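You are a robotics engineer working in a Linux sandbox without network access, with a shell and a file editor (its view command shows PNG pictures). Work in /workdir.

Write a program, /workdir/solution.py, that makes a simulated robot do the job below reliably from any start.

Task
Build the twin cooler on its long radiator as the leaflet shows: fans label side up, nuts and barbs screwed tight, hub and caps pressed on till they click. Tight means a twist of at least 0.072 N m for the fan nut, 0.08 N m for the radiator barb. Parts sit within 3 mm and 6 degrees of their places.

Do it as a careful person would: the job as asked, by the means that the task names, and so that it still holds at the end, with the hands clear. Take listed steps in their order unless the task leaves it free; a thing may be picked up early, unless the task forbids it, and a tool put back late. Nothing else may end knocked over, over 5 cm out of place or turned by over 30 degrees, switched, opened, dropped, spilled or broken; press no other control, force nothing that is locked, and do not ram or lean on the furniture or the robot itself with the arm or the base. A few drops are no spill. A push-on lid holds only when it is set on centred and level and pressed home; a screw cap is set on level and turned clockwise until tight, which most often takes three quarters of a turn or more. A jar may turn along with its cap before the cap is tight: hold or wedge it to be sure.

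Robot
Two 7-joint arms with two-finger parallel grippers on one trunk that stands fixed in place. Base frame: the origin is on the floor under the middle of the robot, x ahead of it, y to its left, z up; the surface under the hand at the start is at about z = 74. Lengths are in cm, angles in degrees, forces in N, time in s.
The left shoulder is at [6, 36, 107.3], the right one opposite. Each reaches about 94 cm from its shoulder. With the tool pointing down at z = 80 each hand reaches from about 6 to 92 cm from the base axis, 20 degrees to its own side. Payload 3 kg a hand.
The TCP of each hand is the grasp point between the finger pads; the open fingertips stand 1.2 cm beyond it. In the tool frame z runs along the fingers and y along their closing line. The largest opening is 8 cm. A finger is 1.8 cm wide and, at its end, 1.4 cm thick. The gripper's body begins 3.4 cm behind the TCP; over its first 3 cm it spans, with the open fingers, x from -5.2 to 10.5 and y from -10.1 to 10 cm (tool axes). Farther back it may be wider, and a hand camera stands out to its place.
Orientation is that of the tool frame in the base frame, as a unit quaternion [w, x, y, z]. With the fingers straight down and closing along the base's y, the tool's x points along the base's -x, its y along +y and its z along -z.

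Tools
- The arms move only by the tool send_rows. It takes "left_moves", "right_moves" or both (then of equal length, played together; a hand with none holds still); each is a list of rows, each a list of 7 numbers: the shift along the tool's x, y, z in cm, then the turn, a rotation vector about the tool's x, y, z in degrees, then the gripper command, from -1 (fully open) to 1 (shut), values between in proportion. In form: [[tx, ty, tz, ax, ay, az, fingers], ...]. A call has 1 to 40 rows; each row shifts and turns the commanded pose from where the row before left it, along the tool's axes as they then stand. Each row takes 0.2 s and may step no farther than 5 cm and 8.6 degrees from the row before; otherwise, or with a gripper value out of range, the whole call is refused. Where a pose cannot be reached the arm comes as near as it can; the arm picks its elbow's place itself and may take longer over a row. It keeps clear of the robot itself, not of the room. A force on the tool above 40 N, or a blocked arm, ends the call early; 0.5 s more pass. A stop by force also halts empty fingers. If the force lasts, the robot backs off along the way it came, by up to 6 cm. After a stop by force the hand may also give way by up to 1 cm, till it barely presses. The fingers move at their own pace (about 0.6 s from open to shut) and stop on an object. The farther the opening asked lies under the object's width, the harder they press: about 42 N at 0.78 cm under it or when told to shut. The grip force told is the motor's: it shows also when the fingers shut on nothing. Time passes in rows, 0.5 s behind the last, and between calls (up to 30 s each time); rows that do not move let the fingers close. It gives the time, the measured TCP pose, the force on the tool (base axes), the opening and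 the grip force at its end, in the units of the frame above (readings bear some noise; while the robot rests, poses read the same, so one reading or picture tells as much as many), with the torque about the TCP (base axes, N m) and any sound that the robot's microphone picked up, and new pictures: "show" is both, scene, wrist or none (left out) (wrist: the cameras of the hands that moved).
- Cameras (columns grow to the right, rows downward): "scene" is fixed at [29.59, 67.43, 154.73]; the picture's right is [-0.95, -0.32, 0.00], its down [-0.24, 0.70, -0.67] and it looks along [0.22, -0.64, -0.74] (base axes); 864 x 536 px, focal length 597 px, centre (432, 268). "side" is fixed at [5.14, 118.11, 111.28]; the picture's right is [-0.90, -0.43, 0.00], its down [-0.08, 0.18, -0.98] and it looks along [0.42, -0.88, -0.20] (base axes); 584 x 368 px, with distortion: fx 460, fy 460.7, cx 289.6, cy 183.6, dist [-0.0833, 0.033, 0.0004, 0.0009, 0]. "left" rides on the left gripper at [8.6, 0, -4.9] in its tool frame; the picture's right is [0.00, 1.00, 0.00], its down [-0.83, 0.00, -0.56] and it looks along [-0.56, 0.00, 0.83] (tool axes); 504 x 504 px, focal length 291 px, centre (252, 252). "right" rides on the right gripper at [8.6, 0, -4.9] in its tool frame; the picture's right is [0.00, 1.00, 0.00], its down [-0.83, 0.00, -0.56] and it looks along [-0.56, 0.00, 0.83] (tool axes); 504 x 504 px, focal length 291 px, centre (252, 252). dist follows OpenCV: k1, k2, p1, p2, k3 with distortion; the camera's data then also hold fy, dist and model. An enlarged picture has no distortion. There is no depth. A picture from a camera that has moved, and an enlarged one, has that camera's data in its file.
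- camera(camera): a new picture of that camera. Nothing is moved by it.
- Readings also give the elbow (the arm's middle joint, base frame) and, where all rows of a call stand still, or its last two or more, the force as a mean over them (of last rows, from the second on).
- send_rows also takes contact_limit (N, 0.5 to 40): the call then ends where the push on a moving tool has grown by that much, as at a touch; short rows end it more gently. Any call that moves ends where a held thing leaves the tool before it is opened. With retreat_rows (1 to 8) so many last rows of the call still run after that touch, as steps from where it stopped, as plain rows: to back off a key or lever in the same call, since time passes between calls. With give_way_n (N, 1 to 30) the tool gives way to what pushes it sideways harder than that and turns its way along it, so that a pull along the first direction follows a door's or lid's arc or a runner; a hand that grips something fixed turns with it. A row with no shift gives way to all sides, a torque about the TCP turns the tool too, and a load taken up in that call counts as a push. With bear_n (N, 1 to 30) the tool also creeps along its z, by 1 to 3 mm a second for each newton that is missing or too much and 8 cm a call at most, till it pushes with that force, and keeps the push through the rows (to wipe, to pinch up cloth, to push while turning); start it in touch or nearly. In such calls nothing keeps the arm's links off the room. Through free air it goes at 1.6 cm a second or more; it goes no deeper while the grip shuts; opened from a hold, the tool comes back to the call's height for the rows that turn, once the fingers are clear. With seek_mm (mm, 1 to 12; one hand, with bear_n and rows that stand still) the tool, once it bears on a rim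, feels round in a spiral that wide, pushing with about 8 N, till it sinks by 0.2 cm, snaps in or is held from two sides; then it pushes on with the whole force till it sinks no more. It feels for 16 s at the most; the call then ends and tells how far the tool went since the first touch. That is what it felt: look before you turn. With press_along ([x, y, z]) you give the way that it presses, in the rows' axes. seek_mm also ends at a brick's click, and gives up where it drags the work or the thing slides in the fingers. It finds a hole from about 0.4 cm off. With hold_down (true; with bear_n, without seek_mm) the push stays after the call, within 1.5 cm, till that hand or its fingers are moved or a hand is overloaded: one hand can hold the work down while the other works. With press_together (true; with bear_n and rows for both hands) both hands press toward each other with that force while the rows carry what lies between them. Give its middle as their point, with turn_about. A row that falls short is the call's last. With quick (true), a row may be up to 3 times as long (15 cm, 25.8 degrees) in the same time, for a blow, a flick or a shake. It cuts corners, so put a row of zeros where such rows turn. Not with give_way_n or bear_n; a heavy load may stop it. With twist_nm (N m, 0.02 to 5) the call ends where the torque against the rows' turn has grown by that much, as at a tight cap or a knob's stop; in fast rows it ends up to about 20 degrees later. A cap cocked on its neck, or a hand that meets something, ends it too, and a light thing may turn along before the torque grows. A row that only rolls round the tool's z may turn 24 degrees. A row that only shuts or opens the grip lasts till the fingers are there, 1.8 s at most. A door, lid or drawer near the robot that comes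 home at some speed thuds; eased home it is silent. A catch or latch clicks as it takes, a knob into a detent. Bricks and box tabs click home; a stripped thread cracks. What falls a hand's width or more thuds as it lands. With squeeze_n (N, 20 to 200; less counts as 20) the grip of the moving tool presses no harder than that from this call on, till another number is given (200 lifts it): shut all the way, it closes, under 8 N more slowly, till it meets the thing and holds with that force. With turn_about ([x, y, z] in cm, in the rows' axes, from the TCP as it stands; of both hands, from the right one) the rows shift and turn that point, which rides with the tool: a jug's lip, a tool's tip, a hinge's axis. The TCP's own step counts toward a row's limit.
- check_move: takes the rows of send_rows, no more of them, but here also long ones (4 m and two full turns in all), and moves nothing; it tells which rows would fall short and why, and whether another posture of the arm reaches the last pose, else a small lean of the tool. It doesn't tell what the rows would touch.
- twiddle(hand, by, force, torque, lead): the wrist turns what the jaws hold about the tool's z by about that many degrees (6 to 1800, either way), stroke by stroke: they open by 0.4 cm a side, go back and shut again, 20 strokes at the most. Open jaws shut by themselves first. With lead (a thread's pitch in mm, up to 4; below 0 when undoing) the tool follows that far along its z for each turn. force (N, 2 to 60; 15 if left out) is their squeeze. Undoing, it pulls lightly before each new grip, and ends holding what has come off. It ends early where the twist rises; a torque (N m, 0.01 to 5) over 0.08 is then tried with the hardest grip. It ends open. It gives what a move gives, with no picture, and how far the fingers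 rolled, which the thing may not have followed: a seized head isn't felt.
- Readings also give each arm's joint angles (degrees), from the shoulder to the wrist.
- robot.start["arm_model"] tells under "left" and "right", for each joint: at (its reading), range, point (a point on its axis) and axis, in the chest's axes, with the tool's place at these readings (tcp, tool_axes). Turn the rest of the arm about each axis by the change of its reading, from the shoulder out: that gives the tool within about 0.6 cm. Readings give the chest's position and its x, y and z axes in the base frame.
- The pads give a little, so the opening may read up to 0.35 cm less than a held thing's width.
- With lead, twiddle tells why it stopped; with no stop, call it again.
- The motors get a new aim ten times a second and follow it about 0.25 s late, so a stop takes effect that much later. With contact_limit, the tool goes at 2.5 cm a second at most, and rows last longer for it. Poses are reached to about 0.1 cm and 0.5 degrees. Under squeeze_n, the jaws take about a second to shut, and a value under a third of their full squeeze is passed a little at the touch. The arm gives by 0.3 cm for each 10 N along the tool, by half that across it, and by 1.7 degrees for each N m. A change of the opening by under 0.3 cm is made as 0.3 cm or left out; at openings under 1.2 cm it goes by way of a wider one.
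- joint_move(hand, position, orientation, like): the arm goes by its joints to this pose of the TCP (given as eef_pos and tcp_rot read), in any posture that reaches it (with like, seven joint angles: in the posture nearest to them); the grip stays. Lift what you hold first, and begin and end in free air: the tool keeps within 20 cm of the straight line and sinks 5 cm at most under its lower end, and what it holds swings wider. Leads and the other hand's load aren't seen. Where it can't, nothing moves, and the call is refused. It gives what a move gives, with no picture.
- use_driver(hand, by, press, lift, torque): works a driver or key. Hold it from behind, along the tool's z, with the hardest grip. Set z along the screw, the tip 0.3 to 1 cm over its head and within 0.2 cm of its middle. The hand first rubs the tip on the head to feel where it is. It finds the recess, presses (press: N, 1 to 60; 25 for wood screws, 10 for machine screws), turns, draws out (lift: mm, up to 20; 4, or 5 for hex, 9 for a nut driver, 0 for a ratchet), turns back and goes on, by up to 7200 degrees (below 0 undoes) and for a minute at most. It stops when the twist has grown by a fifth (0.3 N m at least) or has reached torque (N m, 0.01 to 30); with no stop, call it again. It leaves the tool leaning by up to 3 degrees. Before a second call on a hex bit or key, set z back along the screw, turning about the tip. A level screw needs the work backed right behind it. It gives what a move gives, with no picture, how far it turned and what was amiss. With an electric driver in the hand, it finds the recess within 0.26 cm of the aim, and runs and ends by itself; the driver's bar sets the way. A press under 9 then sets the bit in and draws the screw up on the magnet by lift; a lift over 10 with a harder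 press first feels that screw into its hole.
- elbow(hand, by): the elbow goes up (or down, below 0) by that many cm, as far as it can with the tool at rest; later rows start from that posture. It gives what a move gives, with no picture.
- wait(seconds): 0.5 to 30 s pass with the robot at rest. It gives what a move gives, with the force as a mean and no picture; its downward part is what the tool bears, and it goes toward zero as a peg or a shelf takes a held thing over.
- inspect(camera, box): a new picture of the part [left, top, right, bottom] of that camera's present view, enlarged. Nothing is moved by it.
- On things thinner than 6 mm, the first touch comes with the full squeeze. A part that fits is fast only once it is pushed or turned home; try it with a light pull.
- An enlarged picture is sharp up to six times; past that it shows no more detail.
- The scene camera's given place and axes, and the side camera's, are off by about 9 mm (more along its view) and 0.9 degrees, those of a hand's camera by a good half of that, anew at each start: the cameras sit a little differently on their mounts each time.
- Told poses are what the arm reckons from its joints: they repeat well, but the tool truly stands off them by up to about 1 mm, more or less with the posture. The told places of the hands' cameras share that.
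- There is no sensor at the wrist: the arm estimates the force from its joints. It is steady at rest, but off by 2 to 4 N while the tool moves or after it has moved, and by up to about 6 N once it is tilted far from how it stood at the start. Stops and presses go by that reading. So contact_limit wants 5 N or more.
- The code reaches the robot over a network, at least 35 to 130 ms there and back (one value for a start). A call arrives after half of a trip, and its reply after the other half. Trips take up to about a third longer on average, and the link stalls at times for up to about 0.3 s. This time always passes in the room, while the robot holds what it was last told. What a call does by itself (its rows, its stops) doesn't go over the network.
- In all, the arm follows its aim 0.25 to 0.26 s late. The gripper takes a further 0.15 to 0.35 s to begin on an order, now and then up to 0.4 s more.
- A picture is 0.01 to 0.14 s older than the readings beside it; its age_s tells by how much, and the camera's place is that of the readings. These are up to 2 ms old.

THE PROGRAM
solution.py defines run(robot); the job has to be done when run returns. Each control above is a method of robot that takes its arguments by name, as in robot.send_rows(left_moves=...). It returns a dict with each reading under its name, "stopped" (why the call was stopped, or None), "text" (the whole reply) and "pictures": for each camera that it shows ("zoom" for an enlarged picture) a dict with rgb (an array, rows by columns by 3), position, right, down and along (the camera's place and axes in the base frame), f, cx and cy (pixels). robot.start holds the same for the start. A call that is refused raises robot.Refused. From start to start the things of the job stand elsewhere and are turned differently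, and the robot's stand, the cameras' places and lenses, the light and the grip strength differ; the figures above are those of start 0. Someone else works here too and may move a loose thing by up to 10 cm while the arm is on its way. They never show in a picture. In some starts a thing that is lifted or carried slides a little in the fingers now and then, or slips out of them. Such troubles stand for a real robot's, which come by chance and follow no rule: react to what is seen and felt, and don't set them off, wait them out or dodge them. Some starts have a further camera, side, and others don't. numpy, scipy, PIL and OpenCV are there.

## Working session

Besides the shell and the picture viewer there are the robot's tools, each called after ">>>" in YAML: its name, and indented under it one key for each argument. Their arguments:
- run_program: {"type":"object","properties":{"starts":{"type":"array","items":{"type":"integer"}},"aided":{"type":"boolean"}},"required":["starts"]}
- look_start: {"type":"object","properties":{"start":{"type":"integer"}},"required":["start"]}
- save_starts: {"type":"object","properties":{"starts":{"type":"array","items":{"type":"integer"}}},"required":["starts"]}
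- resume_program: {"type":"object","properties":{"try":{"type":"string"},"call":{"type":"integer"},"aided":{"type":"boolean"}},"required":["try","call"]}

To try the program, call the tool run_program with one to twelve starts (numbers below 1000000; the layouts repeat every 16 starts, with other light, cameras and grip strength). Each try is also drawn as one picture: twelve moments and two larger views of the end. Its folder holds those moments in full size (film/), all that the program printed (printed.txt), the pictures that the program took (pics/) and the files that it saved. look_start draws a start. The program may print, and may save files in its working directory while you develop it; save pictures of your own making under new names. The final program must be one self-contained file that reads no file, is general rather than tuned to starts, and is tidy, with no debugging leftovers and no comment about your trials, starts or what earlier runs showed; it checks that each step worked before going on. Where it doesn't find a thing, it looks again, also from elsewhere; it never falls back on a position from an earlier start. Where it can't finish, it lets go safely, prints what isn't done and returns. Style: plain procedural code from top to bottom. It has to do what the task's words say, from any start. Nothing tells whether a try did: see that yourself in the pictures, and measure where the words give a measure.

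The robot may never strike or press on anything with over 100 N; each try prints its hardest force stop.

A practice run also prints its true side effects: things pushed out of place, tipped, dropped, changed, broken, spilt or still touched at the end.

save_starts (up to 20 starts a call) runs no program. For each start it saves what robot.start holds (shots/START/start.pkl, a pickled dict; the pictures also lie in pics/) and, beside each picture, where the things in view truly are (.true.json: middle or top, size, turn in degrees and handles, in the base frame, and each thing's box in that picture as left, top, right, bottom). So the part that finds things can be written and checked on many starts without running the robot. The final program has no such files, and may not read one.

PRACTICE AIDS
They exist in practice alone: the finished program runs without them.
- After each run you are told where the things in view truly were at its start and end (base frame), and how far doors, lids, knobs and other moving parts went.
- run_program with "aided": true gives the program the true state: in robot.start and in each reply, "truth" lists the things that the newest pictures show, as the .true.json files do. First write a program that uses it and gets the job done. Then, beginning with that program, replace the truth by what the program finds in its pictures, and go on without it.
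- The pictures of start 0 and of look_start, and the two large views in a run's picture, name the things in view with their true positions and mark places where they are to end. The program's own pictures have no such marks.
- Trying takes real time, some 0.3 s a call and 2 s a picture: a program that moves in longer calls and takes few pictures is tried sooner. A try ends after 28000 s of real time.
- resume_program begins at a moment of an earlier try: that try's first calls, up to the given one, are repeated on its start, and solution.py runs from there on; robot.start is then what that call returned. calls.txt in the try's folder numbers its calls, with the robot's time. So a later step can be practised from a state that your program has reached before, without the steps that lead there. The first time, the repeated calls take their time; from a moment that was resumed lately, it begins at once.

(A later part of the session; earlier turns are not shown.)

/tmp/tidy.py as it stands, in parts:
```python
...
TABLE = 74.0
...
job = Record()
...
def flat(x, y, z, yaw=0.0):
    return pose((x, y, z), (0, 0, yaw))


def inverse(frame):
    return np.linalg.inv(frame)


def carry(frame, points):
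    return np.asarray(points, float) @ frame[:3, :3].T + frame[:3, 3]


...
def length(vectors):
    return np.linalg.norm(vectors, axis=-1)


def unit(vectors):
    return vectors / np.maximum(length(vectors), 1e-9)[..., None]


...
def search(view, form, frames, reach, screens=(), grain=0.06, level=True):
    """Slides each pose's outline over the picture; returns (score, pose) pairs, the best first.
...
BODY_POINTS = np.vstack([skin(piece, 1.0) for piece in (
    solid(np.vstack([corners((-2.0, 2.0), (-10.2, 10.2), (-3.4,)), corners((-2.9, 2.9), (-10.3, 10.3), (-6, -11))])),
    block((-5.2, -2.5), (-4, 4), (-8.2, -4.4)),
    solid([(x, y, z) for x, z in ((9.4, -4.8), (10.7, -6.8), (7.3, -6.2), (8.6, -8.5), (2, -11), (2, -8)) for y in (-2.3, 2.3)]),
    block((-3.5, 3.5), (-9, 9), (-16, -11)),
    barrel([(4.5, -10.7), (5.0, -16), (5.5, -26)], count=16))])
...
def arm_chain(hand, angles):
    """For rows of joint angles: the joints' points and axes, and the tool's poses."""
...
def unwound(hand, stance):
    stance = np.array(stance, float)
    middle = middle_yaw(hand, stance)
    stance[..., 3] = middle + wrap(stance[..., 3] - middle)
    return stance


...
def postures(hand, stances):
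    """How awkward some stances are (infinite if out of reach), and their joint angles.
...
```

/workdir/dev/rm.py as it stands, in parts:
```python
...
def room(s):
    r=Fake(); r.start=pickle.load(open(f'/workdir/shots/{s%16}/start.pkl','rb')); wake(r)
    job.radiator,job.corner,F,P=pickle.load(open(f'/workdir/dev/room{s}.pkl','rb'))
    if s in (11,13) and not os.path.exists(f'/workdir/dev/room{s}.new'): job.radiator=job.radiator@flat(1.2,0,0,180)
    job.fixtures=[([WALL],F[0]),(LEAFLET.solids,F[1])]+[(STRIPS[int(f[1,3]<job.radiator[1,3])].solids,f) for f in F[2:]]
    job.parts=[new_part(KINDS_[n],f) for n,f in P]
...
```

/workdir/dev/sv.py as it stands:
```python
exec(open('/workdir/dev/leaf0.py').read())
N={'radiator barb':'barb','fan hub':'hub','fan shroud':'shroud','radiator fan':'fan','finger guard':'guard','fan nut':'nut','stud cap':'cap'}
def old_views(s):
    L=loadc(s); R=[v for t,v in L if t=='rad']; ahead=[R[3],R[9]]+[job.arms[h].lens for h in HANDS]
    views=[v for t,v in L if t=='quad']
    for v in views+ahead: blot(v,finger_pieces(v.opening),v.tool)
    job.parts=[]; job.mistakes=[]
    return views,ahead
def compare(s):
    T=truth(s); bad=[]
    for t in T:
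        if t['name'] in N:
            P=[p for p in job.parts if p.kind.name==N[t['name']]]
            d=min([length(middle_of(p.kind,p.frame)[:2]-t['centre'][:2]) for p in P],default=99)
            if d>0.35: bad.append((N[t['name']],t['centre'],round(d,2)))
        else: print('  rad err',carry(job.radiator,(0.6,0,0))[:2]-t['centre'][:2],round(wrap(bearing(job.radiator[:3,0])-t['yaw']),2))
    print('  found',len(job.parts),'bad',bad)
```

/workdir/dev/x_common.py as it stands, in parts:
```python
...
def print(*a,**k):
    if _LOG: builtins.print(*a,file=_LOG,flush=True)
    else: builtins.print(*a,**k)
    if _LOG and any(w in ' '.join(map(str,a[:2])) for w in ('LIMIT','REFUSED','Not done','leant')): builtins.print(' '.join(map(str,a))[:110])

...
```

```bash
cd /workdir; cat > dev/t_self.py <<'EOF'
exec(open('/workdir/dev/rm.py').read())
room(14); job.corner=flat(30,-90,TABLE)
def gap(hand,a):
    P,A,T=arm_chain(hand,a[None]); pts=carry(T[0],BODY_POINTS[BODY_POINTS[:,2]>-16]); e,w=P[0,3],P[0,4]
    d=unit(e-w); t=np.clip((pts-w)@d,0,length(e-w)); D=length(pts-w-np.outer(t,d)); i=D.argmin()
    return D[i],t[i],carry(inverse(T[0]),pts[i]),(pts[i]-w)@A[0,5]
for a in ([-20.7,19.8,3.3,149.9,121.6,23.6,-164.1],[14.1,24.7,0.8,141.,112.8,21.4,-153.1]):
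    a=np.array(a); P,A,T=arm_chain('right',a[None]); print('HIT',gap('right',a),'\n',P[0].round(1),'lowest',carry(T[0],BODY_POINTS)[:,2].min())
rows=[]
for f in glob.glob('/workdir/runs/02[5-7]*/log.txt'):
    hand=None
    for l in open(f):
        m=re.search(r"plan \w+ .*\('(left|right)', '\w+', ",l)
        if m: hand=m[1]
        m=re.match(r'\[(\d+)\] (hover \w+|set) \[(.*?)\]',l)
        if m and hand:
            st=np.array(m[3].split(),float); c,a=postures(hand,unwound(hand,[st]))
            if np.isfinite(c[0]): rows.append((f.split('/')[-2],m[1],hand,st,a[0],gap(hand,a[0])))
print(len(rows))
for r in sorted(rows,key=lambda r:r[5][0])[:25]: print(r[0],r[1],r[2][0],r[3].round(0),r[4].round(0),'%.1f at %.1f'%r[5][:2],r[5][2].round(0),round(r[5][3],1))
print('by j6')
for r in sorted(rows,key=lambda r:r[4][5])[:15]: print(r[0],r[1],r[2][0],r[3].round(0),r[4].round(0),'%.1f at %.1f'%r[5][:2],r[5][2].round(0),round(r[5][3],1))
EOF
timeout 560 python3 dev/t_self.py
```

```text
HIT (np.float64(6.856704627997449), np.float64(0.0), array([ -4.669,   1.244, -15.117]), np.float64(0.09003133887666373)) 
 [[  6.  -36.  107.3]
 [  6.  -36.  107.3]
 [ 16.  -39.8 137. ]
 [ 23.4 -42.1 134.2]
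 [ 38.  -45.9  98. ]
 [ 38.  -45.9  98. ]
 [ 37.5 -48.9  84.4]] lowest 75.11981807146586
HIT (np.float64(6.865212606307889), np.float64(0.0), array([ -4.181,   2.422, -15.117]), np.float64(-0.2630066253046592)) 
 [[  6.  -36.  107.3]
 [  6.  -36.  107.3]
 [ 18.8 -32.8 136. ]
 [ 26.1 -30.8 132.6]
 [ 42.9 -26.2  97.4]
 [ 42.9 -26.2  97.4]
 [ 45.5 -29.5  84.2]] lowest 74.97793320460669
505
027_start149 855 l [  66.   10.   76. -120.  -12.   -0.] [  21.   46.   -0.   98.   19.   39. -114.] 5.0 at 0.0 [ -4.  -8. -16.] 0.0
027_start146 300 l [  64.   38.   76. -112.    0.   -0.] [  -2.   37.    0.  117.   -0.   26. -114.] 5.0 at 0.0 [ -4.  -8. -16.] 0.1
027_start149 1204 r [ 58. -42.  76.  59.   0.   0.] [ -6.  31.   0. 130.  -0.  19. -66.] 5.0 at 0.0 [  3.   8. -16.] 0.1
027_start149 871 r [ 66.  10.  76. 106.  -0.   0.] [ 37.  63.  -0.  67.   0.  51. -68.] 5.0 at 0.0 [  4.   8. -16.] -0.3
027_start144 945 l [  52.   20.   76. -131.   -0.    0.] [  19.   28.   -0.  138.    0.   15. -112.] 5.0 at 0.0 [ -3.  -8. -16.] -0.3
027_start147 206 l [  68.   12.   76. -100.  -25.    0.] [  17.   48.   -0.   96.   41.   40. -116.] 5.0 at 0.0 [ -3.  -8. -16.] 0.3
027_start154 387 l [  37.   -7.   75. -171.    0.   -0.] [  55.   32.    0.  129.   -0.   19. -117.] 5.0 at 0.0 [ -4.  -8. -16.] 0.5
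027_start151 1217 r [ 70. -44.  76.  80.  17.   0.] [ -4.  45.   0. 100. -26.  39. -63.] 5.0 at 0.0 [  4.   8. -16.] 0.5
027_start155 254 l [  70.   45.   75. -100.   -2.   -0.] [  -8.   45.   -0.  102.    2.   34. -110.] 5.0 at 0.0 [ -3.  -8. -16.] -0.5
027_start154 683 r [54. -9. 82. 96.  0.  6.] [ 29.  26.  -0. 122.   4.  38. -71.] 5.0 at 0.0 [  4.   8. -16.] -0.6
027_start155 298 l [64. 46. 76. 72. -0. -0.] [-10.  38.  -0. 116.  -0.  26.  62.] 5.0 at 0.0 [  4.   8. -16.] 0.6
027_start148 710 l [76. 29. 76. 66. -0. -0.] [ 6. 52. -0. 87. -0. 40. 72.] 5.0 at 0.0 [  4.   8. -16.] -0.8
027_start150 81 r [ 74. -36.  75.  60.  -1.  -0.] [  0.  50.  -0.  93.   1.  37. -61.] 5.0 at 0.0 [  4.   8. -16.] 0.8
027_start158 96 r [ 74. -40.  76.  57.  -0.   0.] [ -4.  49.  -0.  93.   0.  38. -61.] 5.0 at 0.0 [  3.   8. -16.] 0.9
027_start146 676 l [  63.   29.   76. -127.    0.   -0.] [   7.   36.   -0.  119.   -0.   24. -120.] 5.1 at 0.0 [ -4.  -8. -16.] 0.9
027_start146 788 l [70. 24. 76. 80. 11.  0.] [  9.  45.  -0. 100.  20.  36.  73.] 5.1 at 0.0 [  3.   8. -16.] -1.0
027_start154 1060 l [ 60. -15.  82. 196.  -0.   0.] [  43.   53.   -0.   74.    0.   52. -120.] 5.1 at 0.0 [ -3.  -8. -16.] 1.0
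027_start149 968 r [ 50.  10.  76. 105.   0.   0.] [ 46.  43.  -0. 105.  -0.  32. -59.] 5.1 at 0.0 [  4.   8. -16.] 1.1
027_start155 68 r [ 81. -40.  75. 118.  47.   0.] [  3.  59.   0.  80. -72.  44. -59.] 5.1 at 0.0 [  4.   8. -16.] 1.1
027_start146 928 l [  64.   40.   76. -101.    0.    0.] [  -4.   37.   -0.  118.    0.   25. -105.] 5.1 at 0.0 [ -3.  -8. -16.] -1.3
027_start155 1348 r [ 62. -32.  76.  62.   0.  -0.] [  4.  35.   0. 122.  -0.  23. -58.] 5.1 at 0.0 [  3.   8. -16.] 1.3
027_start158 409 l [  42.  -14.   75. -177.   -0.   -0.] [  55.   41.    0.  110.   -0.   29. -123.] 5.2 at 0.0 [ -4.  -8. -16.] 1.4
027_start149 772 l [  39.   -7.   76. -176.    0.    0.] [  53.   33.   -0.  126.    0.   21. -123.] 5.2 at 0.0 [ -4.  -8. -16.] 1.4
027_start146 1027 l [  58.   40.   76. -119.    0.   -0.] [  -4.   31.    0.  131.   -0.   18. -123.] 5.2 at 0.0 [ -3.  -8. -16.] 1.5
027_start147 235 l [66. 21. 76. 63.  0. -0.] [ 14.  41.   0. 110.   0.  29.  77.] 5.2 at 0.0 [  4.   8. -16.] -1.6
by j6
027_start146 167 r [ 30.  -8.  76. 140. -11.  -1.] [  55.   19.   -0.  153.   62.   12. -147.] 6.7 at 0.0 [ -3.   5. -15.] -2.4
027_start159 370 r [28.  5. 75. 87.  0. -0.] [ 62.  26.   0. 142.  -0.  12. -25.] 6.1 at 0.0 [  5.   2. -16.] -0.4
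027_start149 1137 r [ 52. -42.  76.  35.   0.  -0.] [ -8.  26.  -0. 142.  -0.  13. -42.] 6.1 at 0.0 [  3.   7. -15.] 2.9
027_start159 467 l [50. 23. 77. 63. -0. -0.] [ 17.  24.  -0. 144.   0.  13.  80.] 5.3 at 0.0 [  1.   9. -15.] 0.4
027_start146 1129 r [ 52. -30.  76. -45.   0.  -0.] [  7.  26.  -0. 141.  -0.  13.  53.] 5.8 at 0.0 [  4.  -7. -15.] -1.5
027_start158 215 r [ 48. -56.  76. -99.   0.   0.] [-25.  26.   0. 141.   0.  13.  74.] 5.3 at 0.0 [  3.  -9. -15.] 0.2
027_start148 529 l [ 48.  15.  76. -48.  -0.   0.] [ 27.  26.  -0. 141.  -0.  13. -21.] 6.8 at 0.0 [  5.  -2. -15.] -0.1
027_start146 404 l [34. -2. 75.  0.  0.  0.] [ 54.  27.  -0. 139.   0.  13.  54.] 5.3 at 0.0 [  3.   8. -16.] 1.9
027_start159 1086 l [  34.   -2.   76. -230.    0.    0.] [  53.   27.    0.  140.    0.   14. -177.] 6.5 at 0.0 [ -5.  -2. -16.] 1.8
027_start144 754 l [53. 34. 76. -3.  0.  0.] [  3.  27.  -0. 140.  -0.  14.  -0.] 6.5 at 0.0 [  5.   2. -16.] 1.8
027_start155 157 r [ 57. -40.  76.  33. -25.   0.] [  -1.   30.   -0.  130.   98.   14. -129.] 5.8 at 0.0 [ -3.   7. -15.] -1.7
027_start146 1370 r [ 53. -46.  75. -94.   0.   0.] [-12.  28.  -0. 138.   0.  14.  83.] 5.3 at 0.0 [  1.  -9. -15.] 0.0
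027_start146 1286 r [ 54. -32.  75. -20.   0.  -0.] [  5.  28.  -0. 138.  -0.  14.  25.] 6.8 at 0.0 [  5.  -2. -15.] 0.2
027_start151 433 r [ 53. -25.  75.  90.   0.  -0.] [ 13.  28.  -0. 138.  -0.  14. -77.] 5.2 at 0.0 [  3.   8. -16.] -1.6
027_start144 684 r [ 35.   2.  76. -21.  -0.   0.] [ 53.  27.   0. 138.   0.  14.  74.] 5.3 at 0.0 [  3.  -9. -15.] 0.1
```

```bash
cd /workdir; sed -i '/^for r in sorted/d; /^print(.by j6/d' dev/t_self.py; cat >> dev/t_self.py <<'EOF'
for r in sorted(rows,key=lambda r:-abs(r[4][4]))[:22]: print(r[0],r[1],r[2][0],r[3].round(0),r[4].round(0),'%.1f at %.1f'%r[5][:2],r[5][2].round(0),round(r[5][3],1))
EOF
timeout 560 python3 dev/t_self.py | tail -23; grep -h "HARD" runs/02[4-7]*/log.txt | cut -c1-70,140-300
```

```text
505
027_start148 1209 r [ 45. -53.  76. 128.  45.   0.] [ -18.   24.    0.  147. -140.   38.   -8.] 6.2 at 0.0 [  5.   2. -16.] 1.1
027_start146 271 l [ 49.  33.  76. -30. -31.   0.] [   5.   24.    0.  140.  136.   18. -159.] 6.1 at 0.0 [ -5.  -2. -16.] 0.3
027_start144 181 r [ 45. -56.  76. 111.  50.   0.] [ -17.   25.    0.  145. -121.   44.  -11.] 6.2 at 0.0 [  5.   2. -16.] 0.8
027_start158 186 r [ 42. -47.  76.  27. -31.   0.] [ -17.   20.    0.  150.  121.   25. -163.] 6.9 at 0.0 [ -5.   1. -15.] 0.2
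027_start155 958 r [ 43.  -2.  75. 180.  47.   0.] [  48.   30.   -0.  134. -117.   38.  -19.] 6.1 at 0.0 [  5.   2. -16.] 0.1
026_start139 931 r [ 43.  -2.  75. 179.  47.   0.] [  49.   31.    0.  134. -116.   38.  -20.] 6.1 at 0.0 [  5.   2. -16.] 0.1
027_start144 1081 r [ 41. -40.  75. 123.  47.   0.] [   6.   21.   -0.  155. -114.   45.   -5.] 6.3 at 0.0 [  5.   2. -16.] 1.4
027_start159 1187 r [ 48. -25.  76.  58. -30.   0.] [  15.   25.    0.  141.  113.   22. -153.] 6.9 at 0.0 [ -4.   2. -15.] -0.3
026_start139 1258 r [ 60. -49.  76. 122.  47.   0.] [  -8.   35.   -0.  124. -110.   36.  -27.] 6.1 at 0.0 [  5.   2. -16.] -0.6
027_start159 1057 r [ 33. -14.  75. 160.  47.   0.] [  53.   22.   -0.  154. -102.   46.   -6.] 6.3 at 0.0 [  5.   2. -16.] 1.3
027_start154 1085 r [ 54. -44.  76. 113.  47.   0.] [ -1.  30.   0. 135. -99.  43. -21.] 6.1 at 0.0 [  5.   2. -16.] -0.0
027_start155 157 r [ 57. -40.  76.  33. -25.   0.] [  -1.   30.   -0.  130.   98.   14. -129.] 5.8 at 0.0 [ -3.   7. -15.] -1.7
027_start149 1175 r [ 32. -50.  76.  43. -31.   0.] [ -33.   16.   -0.  160.   97.   30. -172.] 6.9 at 0.0 [ -5.   1. -15.] 0.1
027_start159 1282 r [ 38. -36.  75. 114.  47.   0.] [ 16.  21.   0. 156. -95.  47.  -4.] 6.3 at 0.0 [  5.   2. -16.] 1.4
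027_start151 110 r [ 70. -48.  76. 120.  47.  -0.] [ -6.  44.   0. 107. -94.  36. -41.] 6.3 at 0.0 [  4.   7. -15.] 3.1
027_start159 1215 r [  58.  -25.   75. -109.   47.    0.] [  4.  34.  -0. 127.  94.  42.  27.] 6.8 at 0.0 [  5.  -2. -15.] 0.4
027_start155 1292 r [ 61. -50.  75. 110.  45.   0.] [ -8.  36.   0. 122. -93.  39. -32.] 6.2 at 0.0 [  5.   2. -16.] -1.0
027_start148 1236 r [ 48. -39.  76.  60. -31.   0.] [  -6.   23.   -0.  144.   92.   28. -155.] 6.9 at 0.0 [ -4.   2. -15.] -0.4
027_start151 1423 r [ 69. -47.  76. 120.  41.   0.] [ -7.  43.   0. 107. -87.  32. -48.] 5.7 at 0.0 [  4.   8. -16.] 2.8
027_start146 68 r [ 40. -35.  76.  80. -31.   0.] [  -3.   18.   -0.  154.   84.   31. -165.] 6.9 at 0.0 [ -5.   1. -15.] -0.0
027_start149 1108 r [ 50. -58.  76.  81.  47.   0.] [-16.  32.   0. 129. -79.  48. -25.] 6.1 at 0.0 [  5.   2. -16.] -0.4
027_start147 1179 r [ 62. -25.  75. -99.  47.   0.] [  2.  39.  -0. 117.  79.  47.  33.] 6.7 at 0.0 [  3.  -5. -15.] -2.5
[1116] HARD send_rows the left forearm leant on something, up to 23 N  0.1 160.1   0.1  83.9  -2.6]
[1118] HARD send_rows the left forearm leant on something, up to 45 N  0.  160.1   0.1  83.9  -2.6]
[1119] HARD send_rows the left forearm leant on something, up to 6 N L0.1 160.1   0.1  84.   -2.6]
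[1294] HARD send_rows stopped in row 1 (right hand): the force on the  th L [-28.6 -61.2  -0.8 159.1  -0.7  82.2   1.2] R [  -9.6   23.4    3.   144.1   90.8   27.3 -154.9]
[101] HARD joint_move stopped (right hand): the force on the tool passand L [-28.9 -61.2  -0.6 159.   -0.5  82.3   0.8] R [ -21.8   40.6    3.    87.1   -4.7   65.6 -185.9]
[188] HARD send_rows stopped in row 1 (right hand): the force on the tth L [-28.9 -61.6  -0.6 159.2  -0.4  82.1   1. ] R [ -20.7   19.8    3.3  149.9  121.6   23.6 -164.1]
[1189] HARD send_rows stopped in row 1 (right hand): the force on the  th L [-28.8 -61.3  -0.6 159.1  -0.6  82.3   0.8] R [  14.1   24.7    0.8  141.   112.8   21.4 -153.1]
```

>>> run_program:
  starts: [160,161,162,165,166,167,168,169,170,172,173,174]

```text
start 160: the program ran to its end; ended at 2686 s after 1635 calls; force stops 0; side effects: radiator fan is still touched; picture: runs/030_start160/film.png
truly, at the start (base frame, cm): long radiator middle [65.5, -8.8, 77.7], turned 85.0 degrees; fan shroud middle [44.3, 0.3, 74.5], turned -93.0 degrees; radiator fan middle [60.9, 17.5, 75.2], turned -116.0 degrees; finger guard middle [42.8, 14.5, 74.7], turned -90.0 degrees; fan shroud middle [44.7, -13.7, 74.5], turned -91.0 degrees; radiator fan middle [60.3, -33.3, 75.2], turned -90.0 degrees; finger guard middle [45.0, -31.8, 74.7], turned -85.0 degrees; radiator barb middle [76.8, -45.9, 75.0], turned -64.0 degrees; radiator barb middle [40.3, -49.4, 75.0], turned 165.0 degrees; fan hub middle [76.2, 35.1, 74.8], turned 88.0 degrees; fan nut middle [37.5, 24.7, 74.8], turned -51.0 degrees; fan nut middle [36.0, 34.3, 74.8], turned -175.0 degrees; fan nut middle [53.4, 33.7, 74.8], turned 62.0 degrees; fan nut middle [35.0, 2.4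, 74.8], turned 173.0 degrees; stud cap middle [41.6, -41.0, 74.6], turned 123.0 degrees; stud cap middle [47.0, -50.3, 74.6], turned -30.0 degrees
truly, at the end (base frame, cm): long radiator middle [67.1, 10.7, 77.9], turned 81.0 degrees; fan shroud middle [66.1, 4.1, 77.6], turned -99.0 degrees; radiator fan middle [27.0, 48.0, 110.7], turned -150.0 degrees; finger guard middle [42.8, 14.5, 74.7], turned -90.0 degrees; fan shroud middle [67.9, 16.0, 77.8], turned -99.0 degrees; radiator fan middle [66.1, 4.0, 79.4], turned -99.0 degrees; finger guard middle [45.0, -31.8, 74.7], turned -85.0 degrees; radiator barb middle [71.9, 23.9, 79.1], turned -63.0 degrees; radiator barb middle [66.7, 24.7, 79.1], turned -124.0 degrees; fan hub middle [64.9, -3.3, 78.0], turned 81.0 degrees; fan nut middle [37.5, 24.7, 74.8], turned -51.0 degrees; fan nut middle [36.0, 34.3, 74.8], turned -175.0 degrees; fan nut middle [53.4, 33.7, 74.8], turned 62.0 degrees; fan nut middle [35.0, 2.4, 74.8], turned 173.0 degrees; stud cap middle [41.6, -41.0, 74.6], turned 123.0 degrees; stud cap middle [47.0, -50.3, 74.6], turned -30.0 degrees
DEV LIMIT

start 161: the program ran to its end; ended at 984 s after 611 calls; force stops 1, the hardest at 40 N; side effects: none; picture: runs/030_start161/film.png
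truly, at the start (base frame, cm): long radiator middle [65.4, -13.6, 77.7], turned -91.0 degrees; fan shroud middle [45.1, -7.0, 74.5], turned 93.0 degrees; radiator fan middle [66.2, 12.1, 75.2], turned -90.0 degrees; finger guard middle [50.0, 9.3, 74.7], turned -91.0 degrees; fan shroud middle [50.7, -21.5, 74.5], turned -83.0 degrees; radiator fan middle [64.9, -38.7, 75.2], turned -94.0 degrees; finger guard middle [49.8, -36.8, 74.7], turned -95.0 degrees; radiator barb middle [63.2, -58.0, 75.0], turned -82.0 degrees; radiator barb middle [54.0, -58.2, 75.0], turned -35.0 degrees; fan hub middle [88.1, 19.2, 74.8], turned 16.0 degrees; fan nut middle [65.0, 29.5, 74.8], turned -113.0 degrees; fan nut middle [41.3, 18.9, 74.8], turned -179.0 degrees; fan nut middle [47.7, 28.4, 74.8], turned -170.0 degrees; fan nut middle [75.3, 14.2, 74.8], turned 104.0 degrees; stud cap middle [39.9, -30.6, 74.6], turned 180.0 degrees; stud cap middle [54.8, -53.2, 74.6], turned 169.0 degrees
truly, at the end (base frame, cm): long radiator middle [65.4, -13.6, 77.7], turned -91.0 degrees; fan shroud middle [45.1, -7.0, 74.5], turned 93.0 degrees; radiator fan middle [66.2, 12.1, 75.2], turned -90.0 degrees; finger guard middle [50.0, 9.3, 74.7], turned -91.0 degrees; fan shroud middle [50.7, -21.5, 74.5], turned -83.0 degrees; radiator fan middle [64.9, -38.7, 75.2], turned -94.0 degrees; finger guard middle [49.9, -36.2, 74.7], turned -97.0 degrees; radiator barb middle [56.7, -44.0, 75.0], turned -31.0 degrees; radiator barb middle [66.0, -54.2, 75.4], turned 101.0 degrees; fan hub middle [88.1, 19.2, 74.8], turned 16.0 degrees; fan nut middle [65.0, 29.5, 74.8], turned -113.0 degrees; fan nut middle [41.3, 18.9, 74.8], turned -179.0 degrees; fan nut middle [47.7, 28.4, 74.8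], turned -170.0 degrees; fan nut middle [75.3, 14.2, 74.8], turned 104.0 degrees; stud cap middle [39.9, -30.6, 74.6], turned 180.0 degrees; stud cap middle [54.8, -53.2, 74.6], turned 169.0 degrees
Not done: 2 of 2 of the barbs not fitted.
Not done: 1 of 1 of the hubs not fitted.
Not done: 2 of 2 of the shrouds not fitted.
Not done: 2 of 2 of the fans not fitted.
Not done: 2 of 2 of the guards not fitted.
Not done: 4 of 4 of the nuts not fitted.
Not done: 4 of 4 of the caps not fitted.

start 162: the program ran to its end; ended at 933 s after 598 calls; force stops 0; side effects: none; picture: runs/030_start162/film.png
truly, at the start (base frame, cm): long radiator middle [49.5, -3.5, 77.7], turned -90.0 degrees; fan shroud middle [33.5, 2.7, 74.5], turned -119.0 degrees; radiator fan middle [52.1, 20.9, 75.2], turned 25.0 degrees; finger guard middle [34.7, 22.2, 74.7], turned -92.0 degrees; fan shroud middle [34.2, -23.7, 74.5], turned -90.0 degrees; radiator fan middle [67.7, -41.2, 75.2], turned 175.0 degrees; finger guard middle [49.0, -26.7, 74.7], turned -180.0 degrees; radiator barb middle [39.8, -34.8, 75.0], turned 170.0 degrees; radiator barb middle [53.9, -49.4, 75.0], turned -168.0 degrees; fan hub middle [50.1, 32.8, 75.2], turned -30.0 degrees; fan nut middle [43.6, 33.9, 75.2], turned 150.0 degrees; fan nut middle [28.9, 35.5, 74.8], turned 46.0 degrees; fan nut middle [63.0, 28.7, 74.8], turned 133.0 degrees; fan nut middle [68.3, 21.3, 74.8], turned -163.0 degrees; stud cap middle [34.7, -35.4, 74.6], turned 68.0 degrees; stud cap middle [60.0, -29.6, 74.6], turned -177.0 degrees
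truly, at the end (base frame, cm): long radiator middle [71.1, -37.8, 77.7], turned -98.0 degrees; fan shroud middle [72.0, -31.3, 77.5], turned 82.0 degrees; radiator fan middle [72.0, -31.3, 79.2], turned 82.0 degrees; finger guard middle [34.7, 22.2, 74.7], turned -92.0 degrees; fan shroud middle [70.4, -43.1, 77.5], turned 172.0 degrees; radiator fan middle [72.1, -42.0, 80.8], turned 120.0 degrees; finger guard middle [49.0, -26.7, 74.7], turned -180.0 degrees; radiator barb middle [66.6, -51.1, 78.7], turned -77.0 degrees; radiator barb middle [71.7, -51.9, 78.7], turned 78.0 degrees; fan hub middle [73.1, -23.9, 78.0], turned 82.0 degrees; fan nut middle [43.6, 33.9, 75.2], turned 150.0 degrees; fan nut middle [28.9, 35.5, 74.8], turned 46.0 degrees; fan nut middle [63.0, 28.7, 74.8], turned 133.0 degrees; fan nut middle [68.3, 21.3, 74.8], turned -163.0 degrees; stud cap middle [34.7, -35.4, 74.6], turned 68.0 degrees; stud cap middle [60.0, -29.6, 74.6], turned -177.0 degrees
Not done: 1 of 2 of the fans not fitted.
Not done: 2 of 2 of the guards not fitted.
Not done: 4 of 4 of the nuts not fitted.
Not done: 4 of 4 of the caps not fitted.

start 165: the program ran to its end; ended at 2803 s after 1486 calls; force stops 0; side effects: none; picture: runs/030_start165/film.png
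truly, at the start (base frame, cm): long radiator middle [57.6, -14.2, 77.7], turned -92.0 degrees; fan shroud middle [40.6, -4.9, 74.5], turned -83.0 degrees; radiator fan middle [53.2, 12.4, 75.2], turned -84.0 degrees; finger guard middle [36.8, 13.8, 74.7], turned 10.0 degrees; fan shroud middle [39.8, -24.6, 74.5], turned 86.0 degrees; radiator fan middle [60.3, -39.5, 75.2], turned -49.0 degrees; finger guard middle [38.3, -39.3, 74.7], turned -82.0 degrees; radiator barb middle [81.1, -45.0, 75.0], turned -80.0 degrees; radiator barb middle [69.3, -57.8, 75.0], turned -71.0 degrees; fan hub middle [76.8, 13.7, 74.8], turned -133.0 degrees; fan nut middle [30.7, -6.9, 74.8], turned -7.0 degrees; fan nut middle [63.6, 11.2, 74.8], turned -140.0 degrees; fan nut middle [75.6, 6.4, 74.8], turned 146.0 degrees; fan nut middle [39.7, 30.1, 74.8], turned 9.0 degrees; stud cap middle [68.7, -50.5, 74.6], turned 64.0 degrees; stud cap middle [50.1, -58.8, 74.6], turned 81.0 degrees
truly, at the end (base frame, cm): long radiator middle [58.1, -14.2, 77.7], turned -91.0 degrees; fan shroud middle [58.3, -7.6, 77.5], turned 179.0 degrees; radiator fan middle [58.3, -7.6, 79.2], turned -1.0 degrees; finger guard middle [58.3, -7.6, 81.2], turned 179.0 degrees; fan shroud middle [58.0, -19.7, 77.5], turned 179.0 degrees; radiator fan middle [58.0, -19.6, 79.2], turned -91.0 degrees; finger guard middle [57.9, -19.7, 81.2], turned -91.0 degrees; radiator barb middle [60.4, -28.1, 78.7], turned -88.0 degrees; radiator barb middle [55.2, -28.0, 78.7], turned 29.0 degrees; fan hub middle [58.4, -0.1, 78.0], turned -91.0 degrees; fan nut middle [63.6, -2.5, 81.5], turned -5.0 degrees; fan nut middle [53.1, -2.3, 81.5], turned 24.0 degrees; fan nut middle [52.6, -24.8, 81.5], turned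 -16.0 degrees; fan nut middle [63.1, -25.0, 81.5], turned -141.0 degrees; stud cap middle [52.8, -14.3, 81.5], turned -3.0 degrees; stud cap middle [52.9, -12.8, 81.5], turned 82.0 degrees

start 166: the program ran to its end; ended at 2911 s after 1550 calls; force stops 0; side effects: none; picture: runs/030_start166/film.png
truly, at the start (base frame, cm): long radiator middle [52.0, -4.5, 77.7], turned -90.0 degrees; fan shroud middle [37.2, 4.0, 74.5], turned -93.0 degrees; radiator fan middle [51.3, 19.5, 75.2], turned -90.0 degrees; finger guard middle [32.0, 19.2, 74.7], turned -3.0 degrees; fan shroud middle [33.5, -12.6, 74.5], turned -131.0 degrees; radiator fan middle [48.1, -29.0, 75.2], turned -89.0 degrees; finger guard middle [32.3, -29.5, 74.7], turned -180.0 degrees; radiator barb middle [68.7, -36.2, 75.0], turned -11.0 degrees; radiator barb middle [62.4, -26.8, 75.0], turned 117.0 degrees; fan hub middle [62.2, 14.1, 74.8], turned -171.0 degrees; fan nut middle [29.3, 35.9, 74.8], turned -99.0 degrees; fan nut middle [33.9, 29.6, 74.8], turned 174.0 degrees; fan nut middle [44.3, 42.7, 74.8], turned -57.0 degrees; fan nut middle [51.3, 38.9, 74.8], turned 59.0 degrees; stud cap middle [59.3, -48.4, 74.6], turned 81.0 degrees; stud cap middle [37.0, -48.0, 74.6], turned 13.0 degrees
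truly, at the end (base frame, cm): long radiator middle [51.7, -4.7, 77.7], turned -90.0 degrees; fan shroud middle [51.7, 1.9, 77.5], turned 0.0 degrees; radiator fan middle [51.7, 1.8, 79.2], turned -180.0 degrees; finger guard middle [51.7, 1.8, 81.2], turned -90.0 degrees; fan shroud middle [51.8, -10.1, 77.5], turned 90.0 degrees; radiator fan middle [51.7, -10.1, 79.2], turned -90.0 degrees; finger guard middle [51.6, -10.1, 81.2], turned -180.0 degrees; radiator barb middle [54.3, -18.5, 78.7], turned -36.0 degrees; radiator barb middle [49.1, -18.5, 78.7], turned 18.0 degrees; fan hub middle [51.7, 9.4, 78.0], turned -90.0 degrees; fan nut middle [57.0, -15.4, 81.5], turned 178.0 degrees; fan nut middle [56.9, 7.1, 81.5], turned -172.0 degrees; fan nut middle [46.5, -15.4, 81.5], turned 78.0 degrees; stud cap middle [46.5, -3.4, 81.5], turned -47.0 degrees; stud cap middle [57.0, -4.9, 81.5], turned -5.0 degrees; stud cap middle [46.5, -4.9, 81.5], turned -166.0 degrees

start 167: the program ran to its end; ended at 3596 s after 2090 calls; force stops 0; side effects: none; picture: runs/030_start167/film.png
truly, at the start (base frame, cm): long radiator middle [65.6, -20.6, 77.7], turned -90.0 degrees; fan shroud middle [48.3, -11.3, 74.5], turned -92.0 degrees; radiator fan middle [69.7, 3.3, 75.2], turned 171.0 degrees; finger guard middle [47.2, 4.0, 74.7], turned -6.0 degrees; fan shroud middle [47.6, -25.5, 74.5], turned -90.0 degrees; radiator fan middle [88.7, -56.0, 75.2], turned 109.0 degrees; finger guard middle [50.4, -45.1, 74.7], turned -113.0 degrees; radiator barb middle [48.7, -63.7, 75.0], turned -127.0 degrees; radiator barb middle [43.6, -58.9, 75.0], turned 159.0 degrees; fan hub middle [89.2, 15.7, 74.8], turned -172.0 degrees; fan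 nut middle [57.6, 18.8, 75.2], turned 82.0 degrees; fan nut middle [77.1, 24.2, 74.8], turned 152.0 degrees; fan nut middle [77.4, 13.0, 74.8], turned -121.0 degrees; fan nut middle [50.8, 23.4, 74.8], turned -134.0 degrees; stud cap middle [53.9, -60.1, 74.6], turned -15.0 degrees; stud cap middle [77.2, -31.1, 74.6], turned -159.0 degrees
truly, at the end (base frame, cm): long radiator middle [65.5, -20.5, 77.7], turned -90.0 degrees; fan shroud middle [65.5, -13.9, 77.5], turned 0.0 degrees; radiator fan middle [65.5, -13.9, 79.2], turned 180.0 degrees; finger guard middle [65.5, -13.8, 81.2], turned 90.0 degrees; fan shroud middle [65.4, -25.9, 77.5], turned -90.0 degrees; radiator fan middle [65.4, -25.9, 79.2], turned -90.0 degrees; finger guard middle [65.5, -25.8, 81.2], turned 180.0 degrees; radiator barb middle [62.8, -34.3, 78.7], turned 161.0 degrees; radiator barb middle [68.0, -34.3, 78.7], turned 123.0 degrees; fan hub middle [65.6, -6.4, 78.0], turned 90.0 degrees; fan nut middle [70.8, -8.7, 81.5], turned 15.0 degrees; fan nut middle [70.6, -31.2, 81.5], turned 173.0 degrees; fan nut middle [60.3, -8.6, 81.5], turned 97.0 degrees; fan nut middle [60.1, -31.1, 81.5], turned 10.0 degrees; stud cap middle [60.2, -20.6, 81.5], turned -153.0 degrees; stud cap middle [60.2, -19.1, 81.5], turned 17.0 degrees
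Not done: 1 of 4 of the caps not fitted.

start 168: the program ran to its end; ended at 2645 s after 1423 calls; force stops 2, the hardest at 40 N; side effects: none; picture: runs/030_start168/film.png
truly, at the start (base frame, cm): long radiator middle [54.5, -18.5, 77.7], turned -90.0 degrees; fan shroud middle [37.9, -10.0, 74.5], turned 74.0 degrees; radiator fan middle [58.1, 5.2, 75.2], turned 88.0 degrees; finger guard middle [37.4, 7.3, 74.7], turned -97.0 degrees; fan shroud middle [39.1, -26.6, 74.5], turned -96.0 degrees; radiator fan middle [57.8, -42.8, 75.2], turned -21.0 degrees; finger guard middle [41.3, -43.0, 74.7], turned -94.0 degrees; radiator barb middle [31.8, -59.0, 75.0], turned -29.0 degrees; radiator barb middle [52.9, -61.3, 75.0], turned 154.0 degrees; fan hub middle [63.8, 21.6, 75.0], turned 90.0 degrees; fan nut middle [70.8, 13.9, 74.8], turned -19.0 degrees; fan nut middle [52.9, 16.9, 75.2], turned -152.0 degrees; fan nut middle [33.9, 15.9, 74.8], turned -80.0 degrees; fan nut middle [55.5, 24.0, 74.8], turned -50.0 degrees; stud cap middle [51.9, -51.6, 74.6], turned 39.0 degrees; stud cap middle [43.0, -62.7, 74.6], turned -46.0 degrees
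truly, at the end (base frame, cm): long radiator middle [54.3, -18.8, 77.7], turned -90.0 degrees; fan shroud middle [54.3, -12.2, 77.5], turned 0.0 degrees; radiator fan middle [54.3, -12.2, 79.2], turned -180.0 degrees; finger guard middle [54.3, -12.2, 81.2], turned -90.0 degrees; fan shroud middle [54.4, -24.2, 77.5], turned 90.0 degrees; radiator fan middle [54.4, -24.2, 79.2], turned 90.0 degrees; finger guard middle [54.3, -24.2, 81.2], turned -90.0 degrees; radiator barb middle [57.0, -32.6, 78.7], turned -177.0 degrees; radiator barb middle [51.8, -32.6, 78.7], turned 151.0 degrees; fan hub middle [54.3, -4.7, 78.0], turned 90.0 degrees; fan nut middle [49.0, -7.0, 81.5], turned -21.0 degrees; fan nut middle [59.5, -7.0, 81.5], turned -156.0 degrees; fan nut middle [49.1, -29.5, 81.5], turned -24.0 degrees; fan nut middle [59.6, -29.5, 81.5], turned 157.0 degrees; stud cap middle [59.6, -19.0, 81.5], turned 159.0 degrees; stud cap middle [49.1, -19.0, 81.5], turned -150.0 degrees

start 169: the program ran to its end; ended at 2460 s after 1308 calls; force stops 1, the hardest at 40 N; side effects: none; picture: runs/030_start169/film.png
truly, at the start (base frame, cm): long radiator middle [70.6, -3.2, 77.7], turned 84.0 degrees; fan shroud middle [49.8, 4.0, 74.5], turned -92.0 degrees; radiator fan middle [69.6, 21.5, 75.2], turned -18.0 degrees; finger guard middle [48.0, 18.5, 74.7], turned -92.0 degrees; fan shroud middle [49.6, -11.8, 74.5], turned -19.0 degrees; radiator fan middle [88.0, -33.9, 75.2], turned -103.0 degrees; finger guard middle [48.0, -29.7, 74.7], turned 29.0 degrees; radiator barb middle [66.4, -23.3, 75.0], turned -139.0 degrees; radiator barb middle [55.5, -48.0, 75.0], turned -26.0 degrees; fan hub middle [76.0, 39.4, 74.8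], turned 95.0 degrees; fan nut middle [51.9, 27.7, 74.8], turned -114.0 degrees; fan nut middle [67.6, 38.5, 74.8], turned 102.0 degrees; fan nut middle [59.1, 11.1, 74.8], turned -140.0 degrees; fan nut middle [59.4, 28.1, 74.8], turned 161.0 degrees; stud cap middle [76.3, -48.9, 74.6], turned 179.0 degrees; stud cap middle [81.5, -22.0, 74.6], turned -78.0 degrees
truly, at the end (base frame, cm): long radiator middle [70.7, -3.5, 77.7], turned 84.0 degrees; fan shroud middle [71.2, 1.9, 77.5], turned -6.0 degrees; radiator fan middle [70.0, -10.0, 79.2], turned -6.0 degrees; finger guard middle [69.9, -10.1, 81.2], turned -6.0 degrees; fan shroud middle [70.0, -10.0, 77.5], turned 84.0 degrees; radiator fan middle [71.2, 2.0, 79.2], turned -96.0 degrees; finger guard middle [71.3, 1.9, 81.2], turned 84.0 degrees; radiator barb middle [74.7, 10.0, 78.7], turned 111.0 degrees; radiator barb middle [69.5, 10.5, 78.7], turned -18.0 degrees; fan hub middle [69.2, -17.5, 78.0], turned -96.0 degrees; fan nut middle [66.5, 7.7, 81.5], turned -31.0 degrees; fan nut middle [64.2, -14.7, 81.5], turned 152.0 degrees; fan nut middle [74.6, -15.8, 81.5], turned -44.0 degrees; fan nut middle [77.0, 6.6, 81.5], turned -105.0 degrees; stud cap middle [65.5, -2.8, 81.5], turned -31.0 degrees; stud cap middle [75.9, -3.9, 81.5], turned 88.0 degrees

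start 170: the program ran to its end; ended at 2607 s after 1377 calls; force stops 0; side effects: none; picture: runs/030_start170/film.png
truly, at the start (base frame, cm): long radiator middle [57.3, -3.4, 77.7], turned -95.0 degrees; fan shroud middle [38.5, 2.8, 74.5], turned -86.0 degrees; radiator fan middle [59.4, 22.0, 75.2], turned 32.0 degrees; finger guard middle [37.6, 19.7, 74.7], turned 165.0 degrees; fan shroud middle [37.4, -12.6, 74.5], turned -81.0 degrees; radiator fan middle [59.2, -28.7, 75.2], turned -113.0 degrees; finger guard middle [37.8, -27.6, 74.7], turned -89.0 degrees; radiator barb middle [70.8, -31.2, 75.0], turned -173.0 degrees; radiator barb middle [73.0, -41.3, 75.0], turned 92.0 degrees; fan hub middle [43.4, 38.6, 74.8], turned 87.0 degrees; fan nut middle [32.1, 35.9, 74.8], turned -96.0 degrees; fan nut middle [47.8, 25.4, 74.8], turned 45.0 degrees; fan nut middle [35.3, 30.9, 74.8], turned -85.0 degrees; fan nut middle [61.9, 33.4, 75.2], turned 41.0 degrees; stud cap middle [41.5, -47.7, 74.6], turned -137.0 degrees; stud cap middle [53.9, -45.1, 74.6], turned 113.0 degrees
truly, at the end (base frame, cm): long radiator middle [57.1, -3.9, 77.7], turned -95.0 degrees; fan shroud middle [57.7, 2.6, 77.5], turned -95.0 degrees; radiator fan middle [57.7, 2.7, 79.2], turned 85.0 degrees; finger guard middle [57.7, 2.7, 81.2], turned -5.0 degrees; fan shroud middle [56.6, -9.2, 77.5], turned -5.0 degrees; radiator fan middle [56.6, -9.2, 79.2], turned 175.0 degrees; finger guard middle [56.6, -9.2, 81.2], turned -5.0 degrees; radiator barb middle [53.4, -17.4, 78.7], turned -62.0 degrees; radiator barb middle [58.5, -17.9, 78.7], turned 1.0 degrees; fan hub middle [58.2, 10.2, 78.0], turned 86.0 degrees; fan nut middle [61.4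, -14.9, 81.5], turned -68.0 degrees; fan nut middle [63.3, 7.5, 81.5], turned 24.0 degrees; fan nut middle [51.0, -14.1, 81.5], turned -45.0 degrees; fan nut middle [52.8, 8.4, 81.5], turned -123.0 degrees; stud cap middle [51.8, -3.6, 81.5], turned 6.0 degrees; stud cap middle [52.0, -2.1, 81.5], turned -122.0 degrees

start 172: the program ran to its end; ended at 2421 s after 1308 calls; force stops 0; side effects: none; picture: runs/030_start172/film.png
truly, at the start (base frame, cm): long radiator middle [61.1, -23.3, 77.7], turned -88.0 degrees; fan shroud middle [42.8, -13.1, 74.5], turned -88.0 degrees; radiator fan middle [61.7, 1.3, 75.2], turned -90.0 degrees; finger guard middle [45.1, 2.1, 74.7], turned -75.0 degrees; fan shroud middle [42.8, -30.6, 74.5], turned -158.0 degrees; radiator fan middle [60.5, -48.5, 75.2], turned -94.0 degrees; finger guard middle [44.2, -47.6, 74.7], turned -90.0 degrees; radiator barb middle [66.6, -63.2, 75.0], turned 3.0 degrees; radiator barb middle [52.0, -66.9, 75.0], turned 106.0 degrees; fan hub middle [64.1, 19.1, 74.8], turned 148.0 degrees; fan nut middle [36.6, 17.9, 74.8], turned 60.0 degrees; fan nut middle [34.4, 2.5, 74.8], turned -6.0 degrees; fan nut middle [42.4, 18.4, 74.8], turned 176.0 degrees; fan nut middle [36.8, 13.2, 74.8], turned -170.0 degrees; stud cap middle [35.2, -45.0, 74.6], turned -174.0 degrees; stud cap middle [78.2, -61.6, 74.6], turned 160.0 degrees
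truly, at the end (base frame, cm): long radiator middle [60.9, -23.1, 77.7], turned -89.0 degrees; fan shroud middle [60.9, -16.5, 77.5], turned 1.0 degrees; radiator fan middle [60.8, -16.6, 79.2], turned 1.0 degrees; finger guard middle [60.8, -16.5, 81.2], turned 1.0 degrees; fan shroud middle [61.1, -28.5, 77.5], turned 1.0 degrees; radiator fan middle [61.1, -28.5, 79.2], turned 91.0 degrees; finger guard middle [61.0, -28.5, 81.2], turned 1.0 degrees; radiator barb middle [63.8, -36.9, 78.7], turned -126.0 degrees; radiator barb middle [58.6, -37.0, 78.7], turned 148.0 degrees; fan hub middle [60.7, -9.0, 78.0], turned 91.0 degrees; fan nut middle [66.4, -33.7, 81.5], turned -171.0 degrees; fan nut middle [55.5, -11.4, 81.5], turned 4.0 degrees; fan nut middle [55.9, -33.9, 81.5], turned -125.0 degrees; fan nut middle [66.0, -11.2, 81.5], turned -103.0 degrees; stud cap middle [55.7, -23.4, 81.5], turned 161.0 degrees; stud cap middle [66.2, -23.2, 81.5], turned 49.0 degrees

start 173: the program ran to its end; ended at 2547 s after 1337 calls; force stops 0; side effects: none; picture: runs/030_start173/film.png
truly, at the start (base frame, cm): long radiator middle [63.7, -2.8, 77.7], turned -94.0 degrees; fan shroud middle [45.8, 3.7, 74.5], turned -89.0 degrees; radiator fan middle [67.2, 21.5, 75.2], turned -176.0 degrees; finger guard middle [45.1, 20.4, 74.7], turned 123.0 degrees; fan shroud middle [45.6, -12.4, 74.5], turned -96.0 degrees; radiator fan middle [60.6, -28.3, 75.2], turned -92.0 degrees; finger guard middle [42.7, -28.4, 74.7], turned 164.0 degrees; radiator barb middle [80.1, -40.2, 75.0], turned -2.0 degrees; radiator barb middle [57.3, -43.0, 75.0], turned -13.0 degrees; fan hub middle [54.9, 36.8, 75.0], turned 90.0 degrees; fan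 nut middle [58.0, 26.0, 74.8], turned -101.0 degrees; fan nut middle [38.9, 36.1, 74.8], turned 115.0 degrees; fan nut middle [80.1, 34.2, 74.8], turned -34.0 degrees; fan nut middle [79.0, 30.2, 74.8], turned -21.0 degrees; stud cap middle [79.8, -28.4, 74.6], turned -73.0 degrees; stud cap middle [90.2, -25.1, 74.6], turned 107.0 degrees
truly, at the end (base frame, cm): long radiator middle [63.5, -2.7, 77.7], turned -94.0 degrees; fan shroud middle [64.0, 3.8, 77.5], turned -94.0 degrees; radiator fan middle [63.9, 3.9, 79.2], turned 177.0 degrees; finger guard middle [64.0, 3.9, 81.2], turned 87.0 degrees; fan shroud middle [63.2, -8.1, 77.5], turned -4.0 degrees; radiator fan middle [63.2, -8.1, 79.2], turned 176.0 degrees; finger guard middle [63.2, -8.1, 81.2], turned 176.0 degrees; radiator barb middle [60.1, -16.3, 78.7], turned 9.0 degrees; radiator barb middle [65.3, -16.6, 78.7], turned -122.0 degrees; fan hub middle [64.4, 11.4, 78.0], turned -94.0 degrees; fan nut middle [57.6, -13.0, 81.5], turned -38.0 degrees; fan nut middle [68.1, -13.7, 81.5], turned 66.0 degrees; fan nut middle [69.5, 8.8, 81.5], turned -15.0 degrees; fan nut middle [59.0, 9.5, 81.5], turned -131.0 degrees; stud cap middle [58.3, -2.5, 81.5], turned 50.0 degrees; stud cap middle [68.8, -3.2, 81.5], turned -86.0 degrees

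start 174: the program ran to its end; ended at 1892 s after 1428 calls; force stops 0; side effects: shroud is still touched; picture: runs/030_start174/film.png
truly, at the start (base frame, cm): long radiator middle [63.2, -12.0, 77.7], turned -100.0 degrees; fan shroud middle [45.0, -4.1, 74.5], turned -96.0 degrees; radiator fan middle [64.3, 13.3, 75.2], turned -89.0 degrees; finger guard middle [46.2, 10.7, 74.7], turned -88.0 degrees; fan shroud middle [42.0, -20.0, 74.5], turned -88.0 degrees; radiator fan middle [60.2, -39.3, 75.2], turned -98.0 degrees; finger guard middle [43.8, -37.2, 74.7], turned -83.0 degrees; radiator barb middle [60.6, -56.7, 75.0], turned 165.0 degrees; radiator barb middle [41.8, -56.1, 75.0], turned -18.0 degrees; fan hub middle [80.6, 18.8, 74.8], turned -173.0 degrees; fan nut middle [53.5, 24.5, 75.2], turned 44.0 degrees; fan nut middle [73.4, 24.9, 74.8], turned -18.0 degrees; fan nut middle [73.6, 15.3, 74.8], turned -107.0 degrees; fan nut middle [36.9, 10.7, 74.8], turned 68.0 degrees; stud cap middle [73.9, -47.6, 74.6], turned 137.0 degrees; stud cap middle [51.5, -53.4, 74.6], turned 0.0 degrees
truly, at the end (base frame, cm): long radiator middle [62.6, -11.8, 77.7], turned -99.0 degrees; fan shroud middle [63.6, -5.3, 77.5], turned 171.0 degrees; radiator fan middle [64.3, 13.3, 75.2], turned -89.0 degrees; finger guard middle [46.2, 10.7, 74.7], turned -88.0 degrees; fan shroud middle [24.2, 53.1, 111.1], turned -150.0 degrees; radiator fan middle [60.2, -39.3, 75.2], turned -98.0 degrees; finger guard middle [43.8, -37.2, 74.7], turned -83.0 degrees; radiator barb middle [58.0, -25.0, 78.7], turned -5.0 degrees; radiator barb middle [63.1, -25.8, 78.7], turned -157.0 degrees; fan hub middle [64.7, 2.2, 78.0], turned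 -99.0 degrees; fan nut middle [53.5, 24.5, 75.2], turned 44.0 degrees; fan nut middle [73.4, 24.9, 74.8], turned -18.0 degrees; fan nut middle [73.6, 15.3, 74.8], turned -107.0 degrees; fan nut middle [36.9, 10.7, 74.8], turned 68.0 degrees; stud cap middle [73.9, -47.6, 74.6], turned 137.0 degrees; stud cap middle [51.5, -53.4, 74.6], turned 0.0 degrees
[1074] REFUSED left [ 50.957  -5.406  85.462 -28.628  34.      0.   ] [40.439 47.356  0.    77.491  6.572 88.5
DEV LIMIT
```

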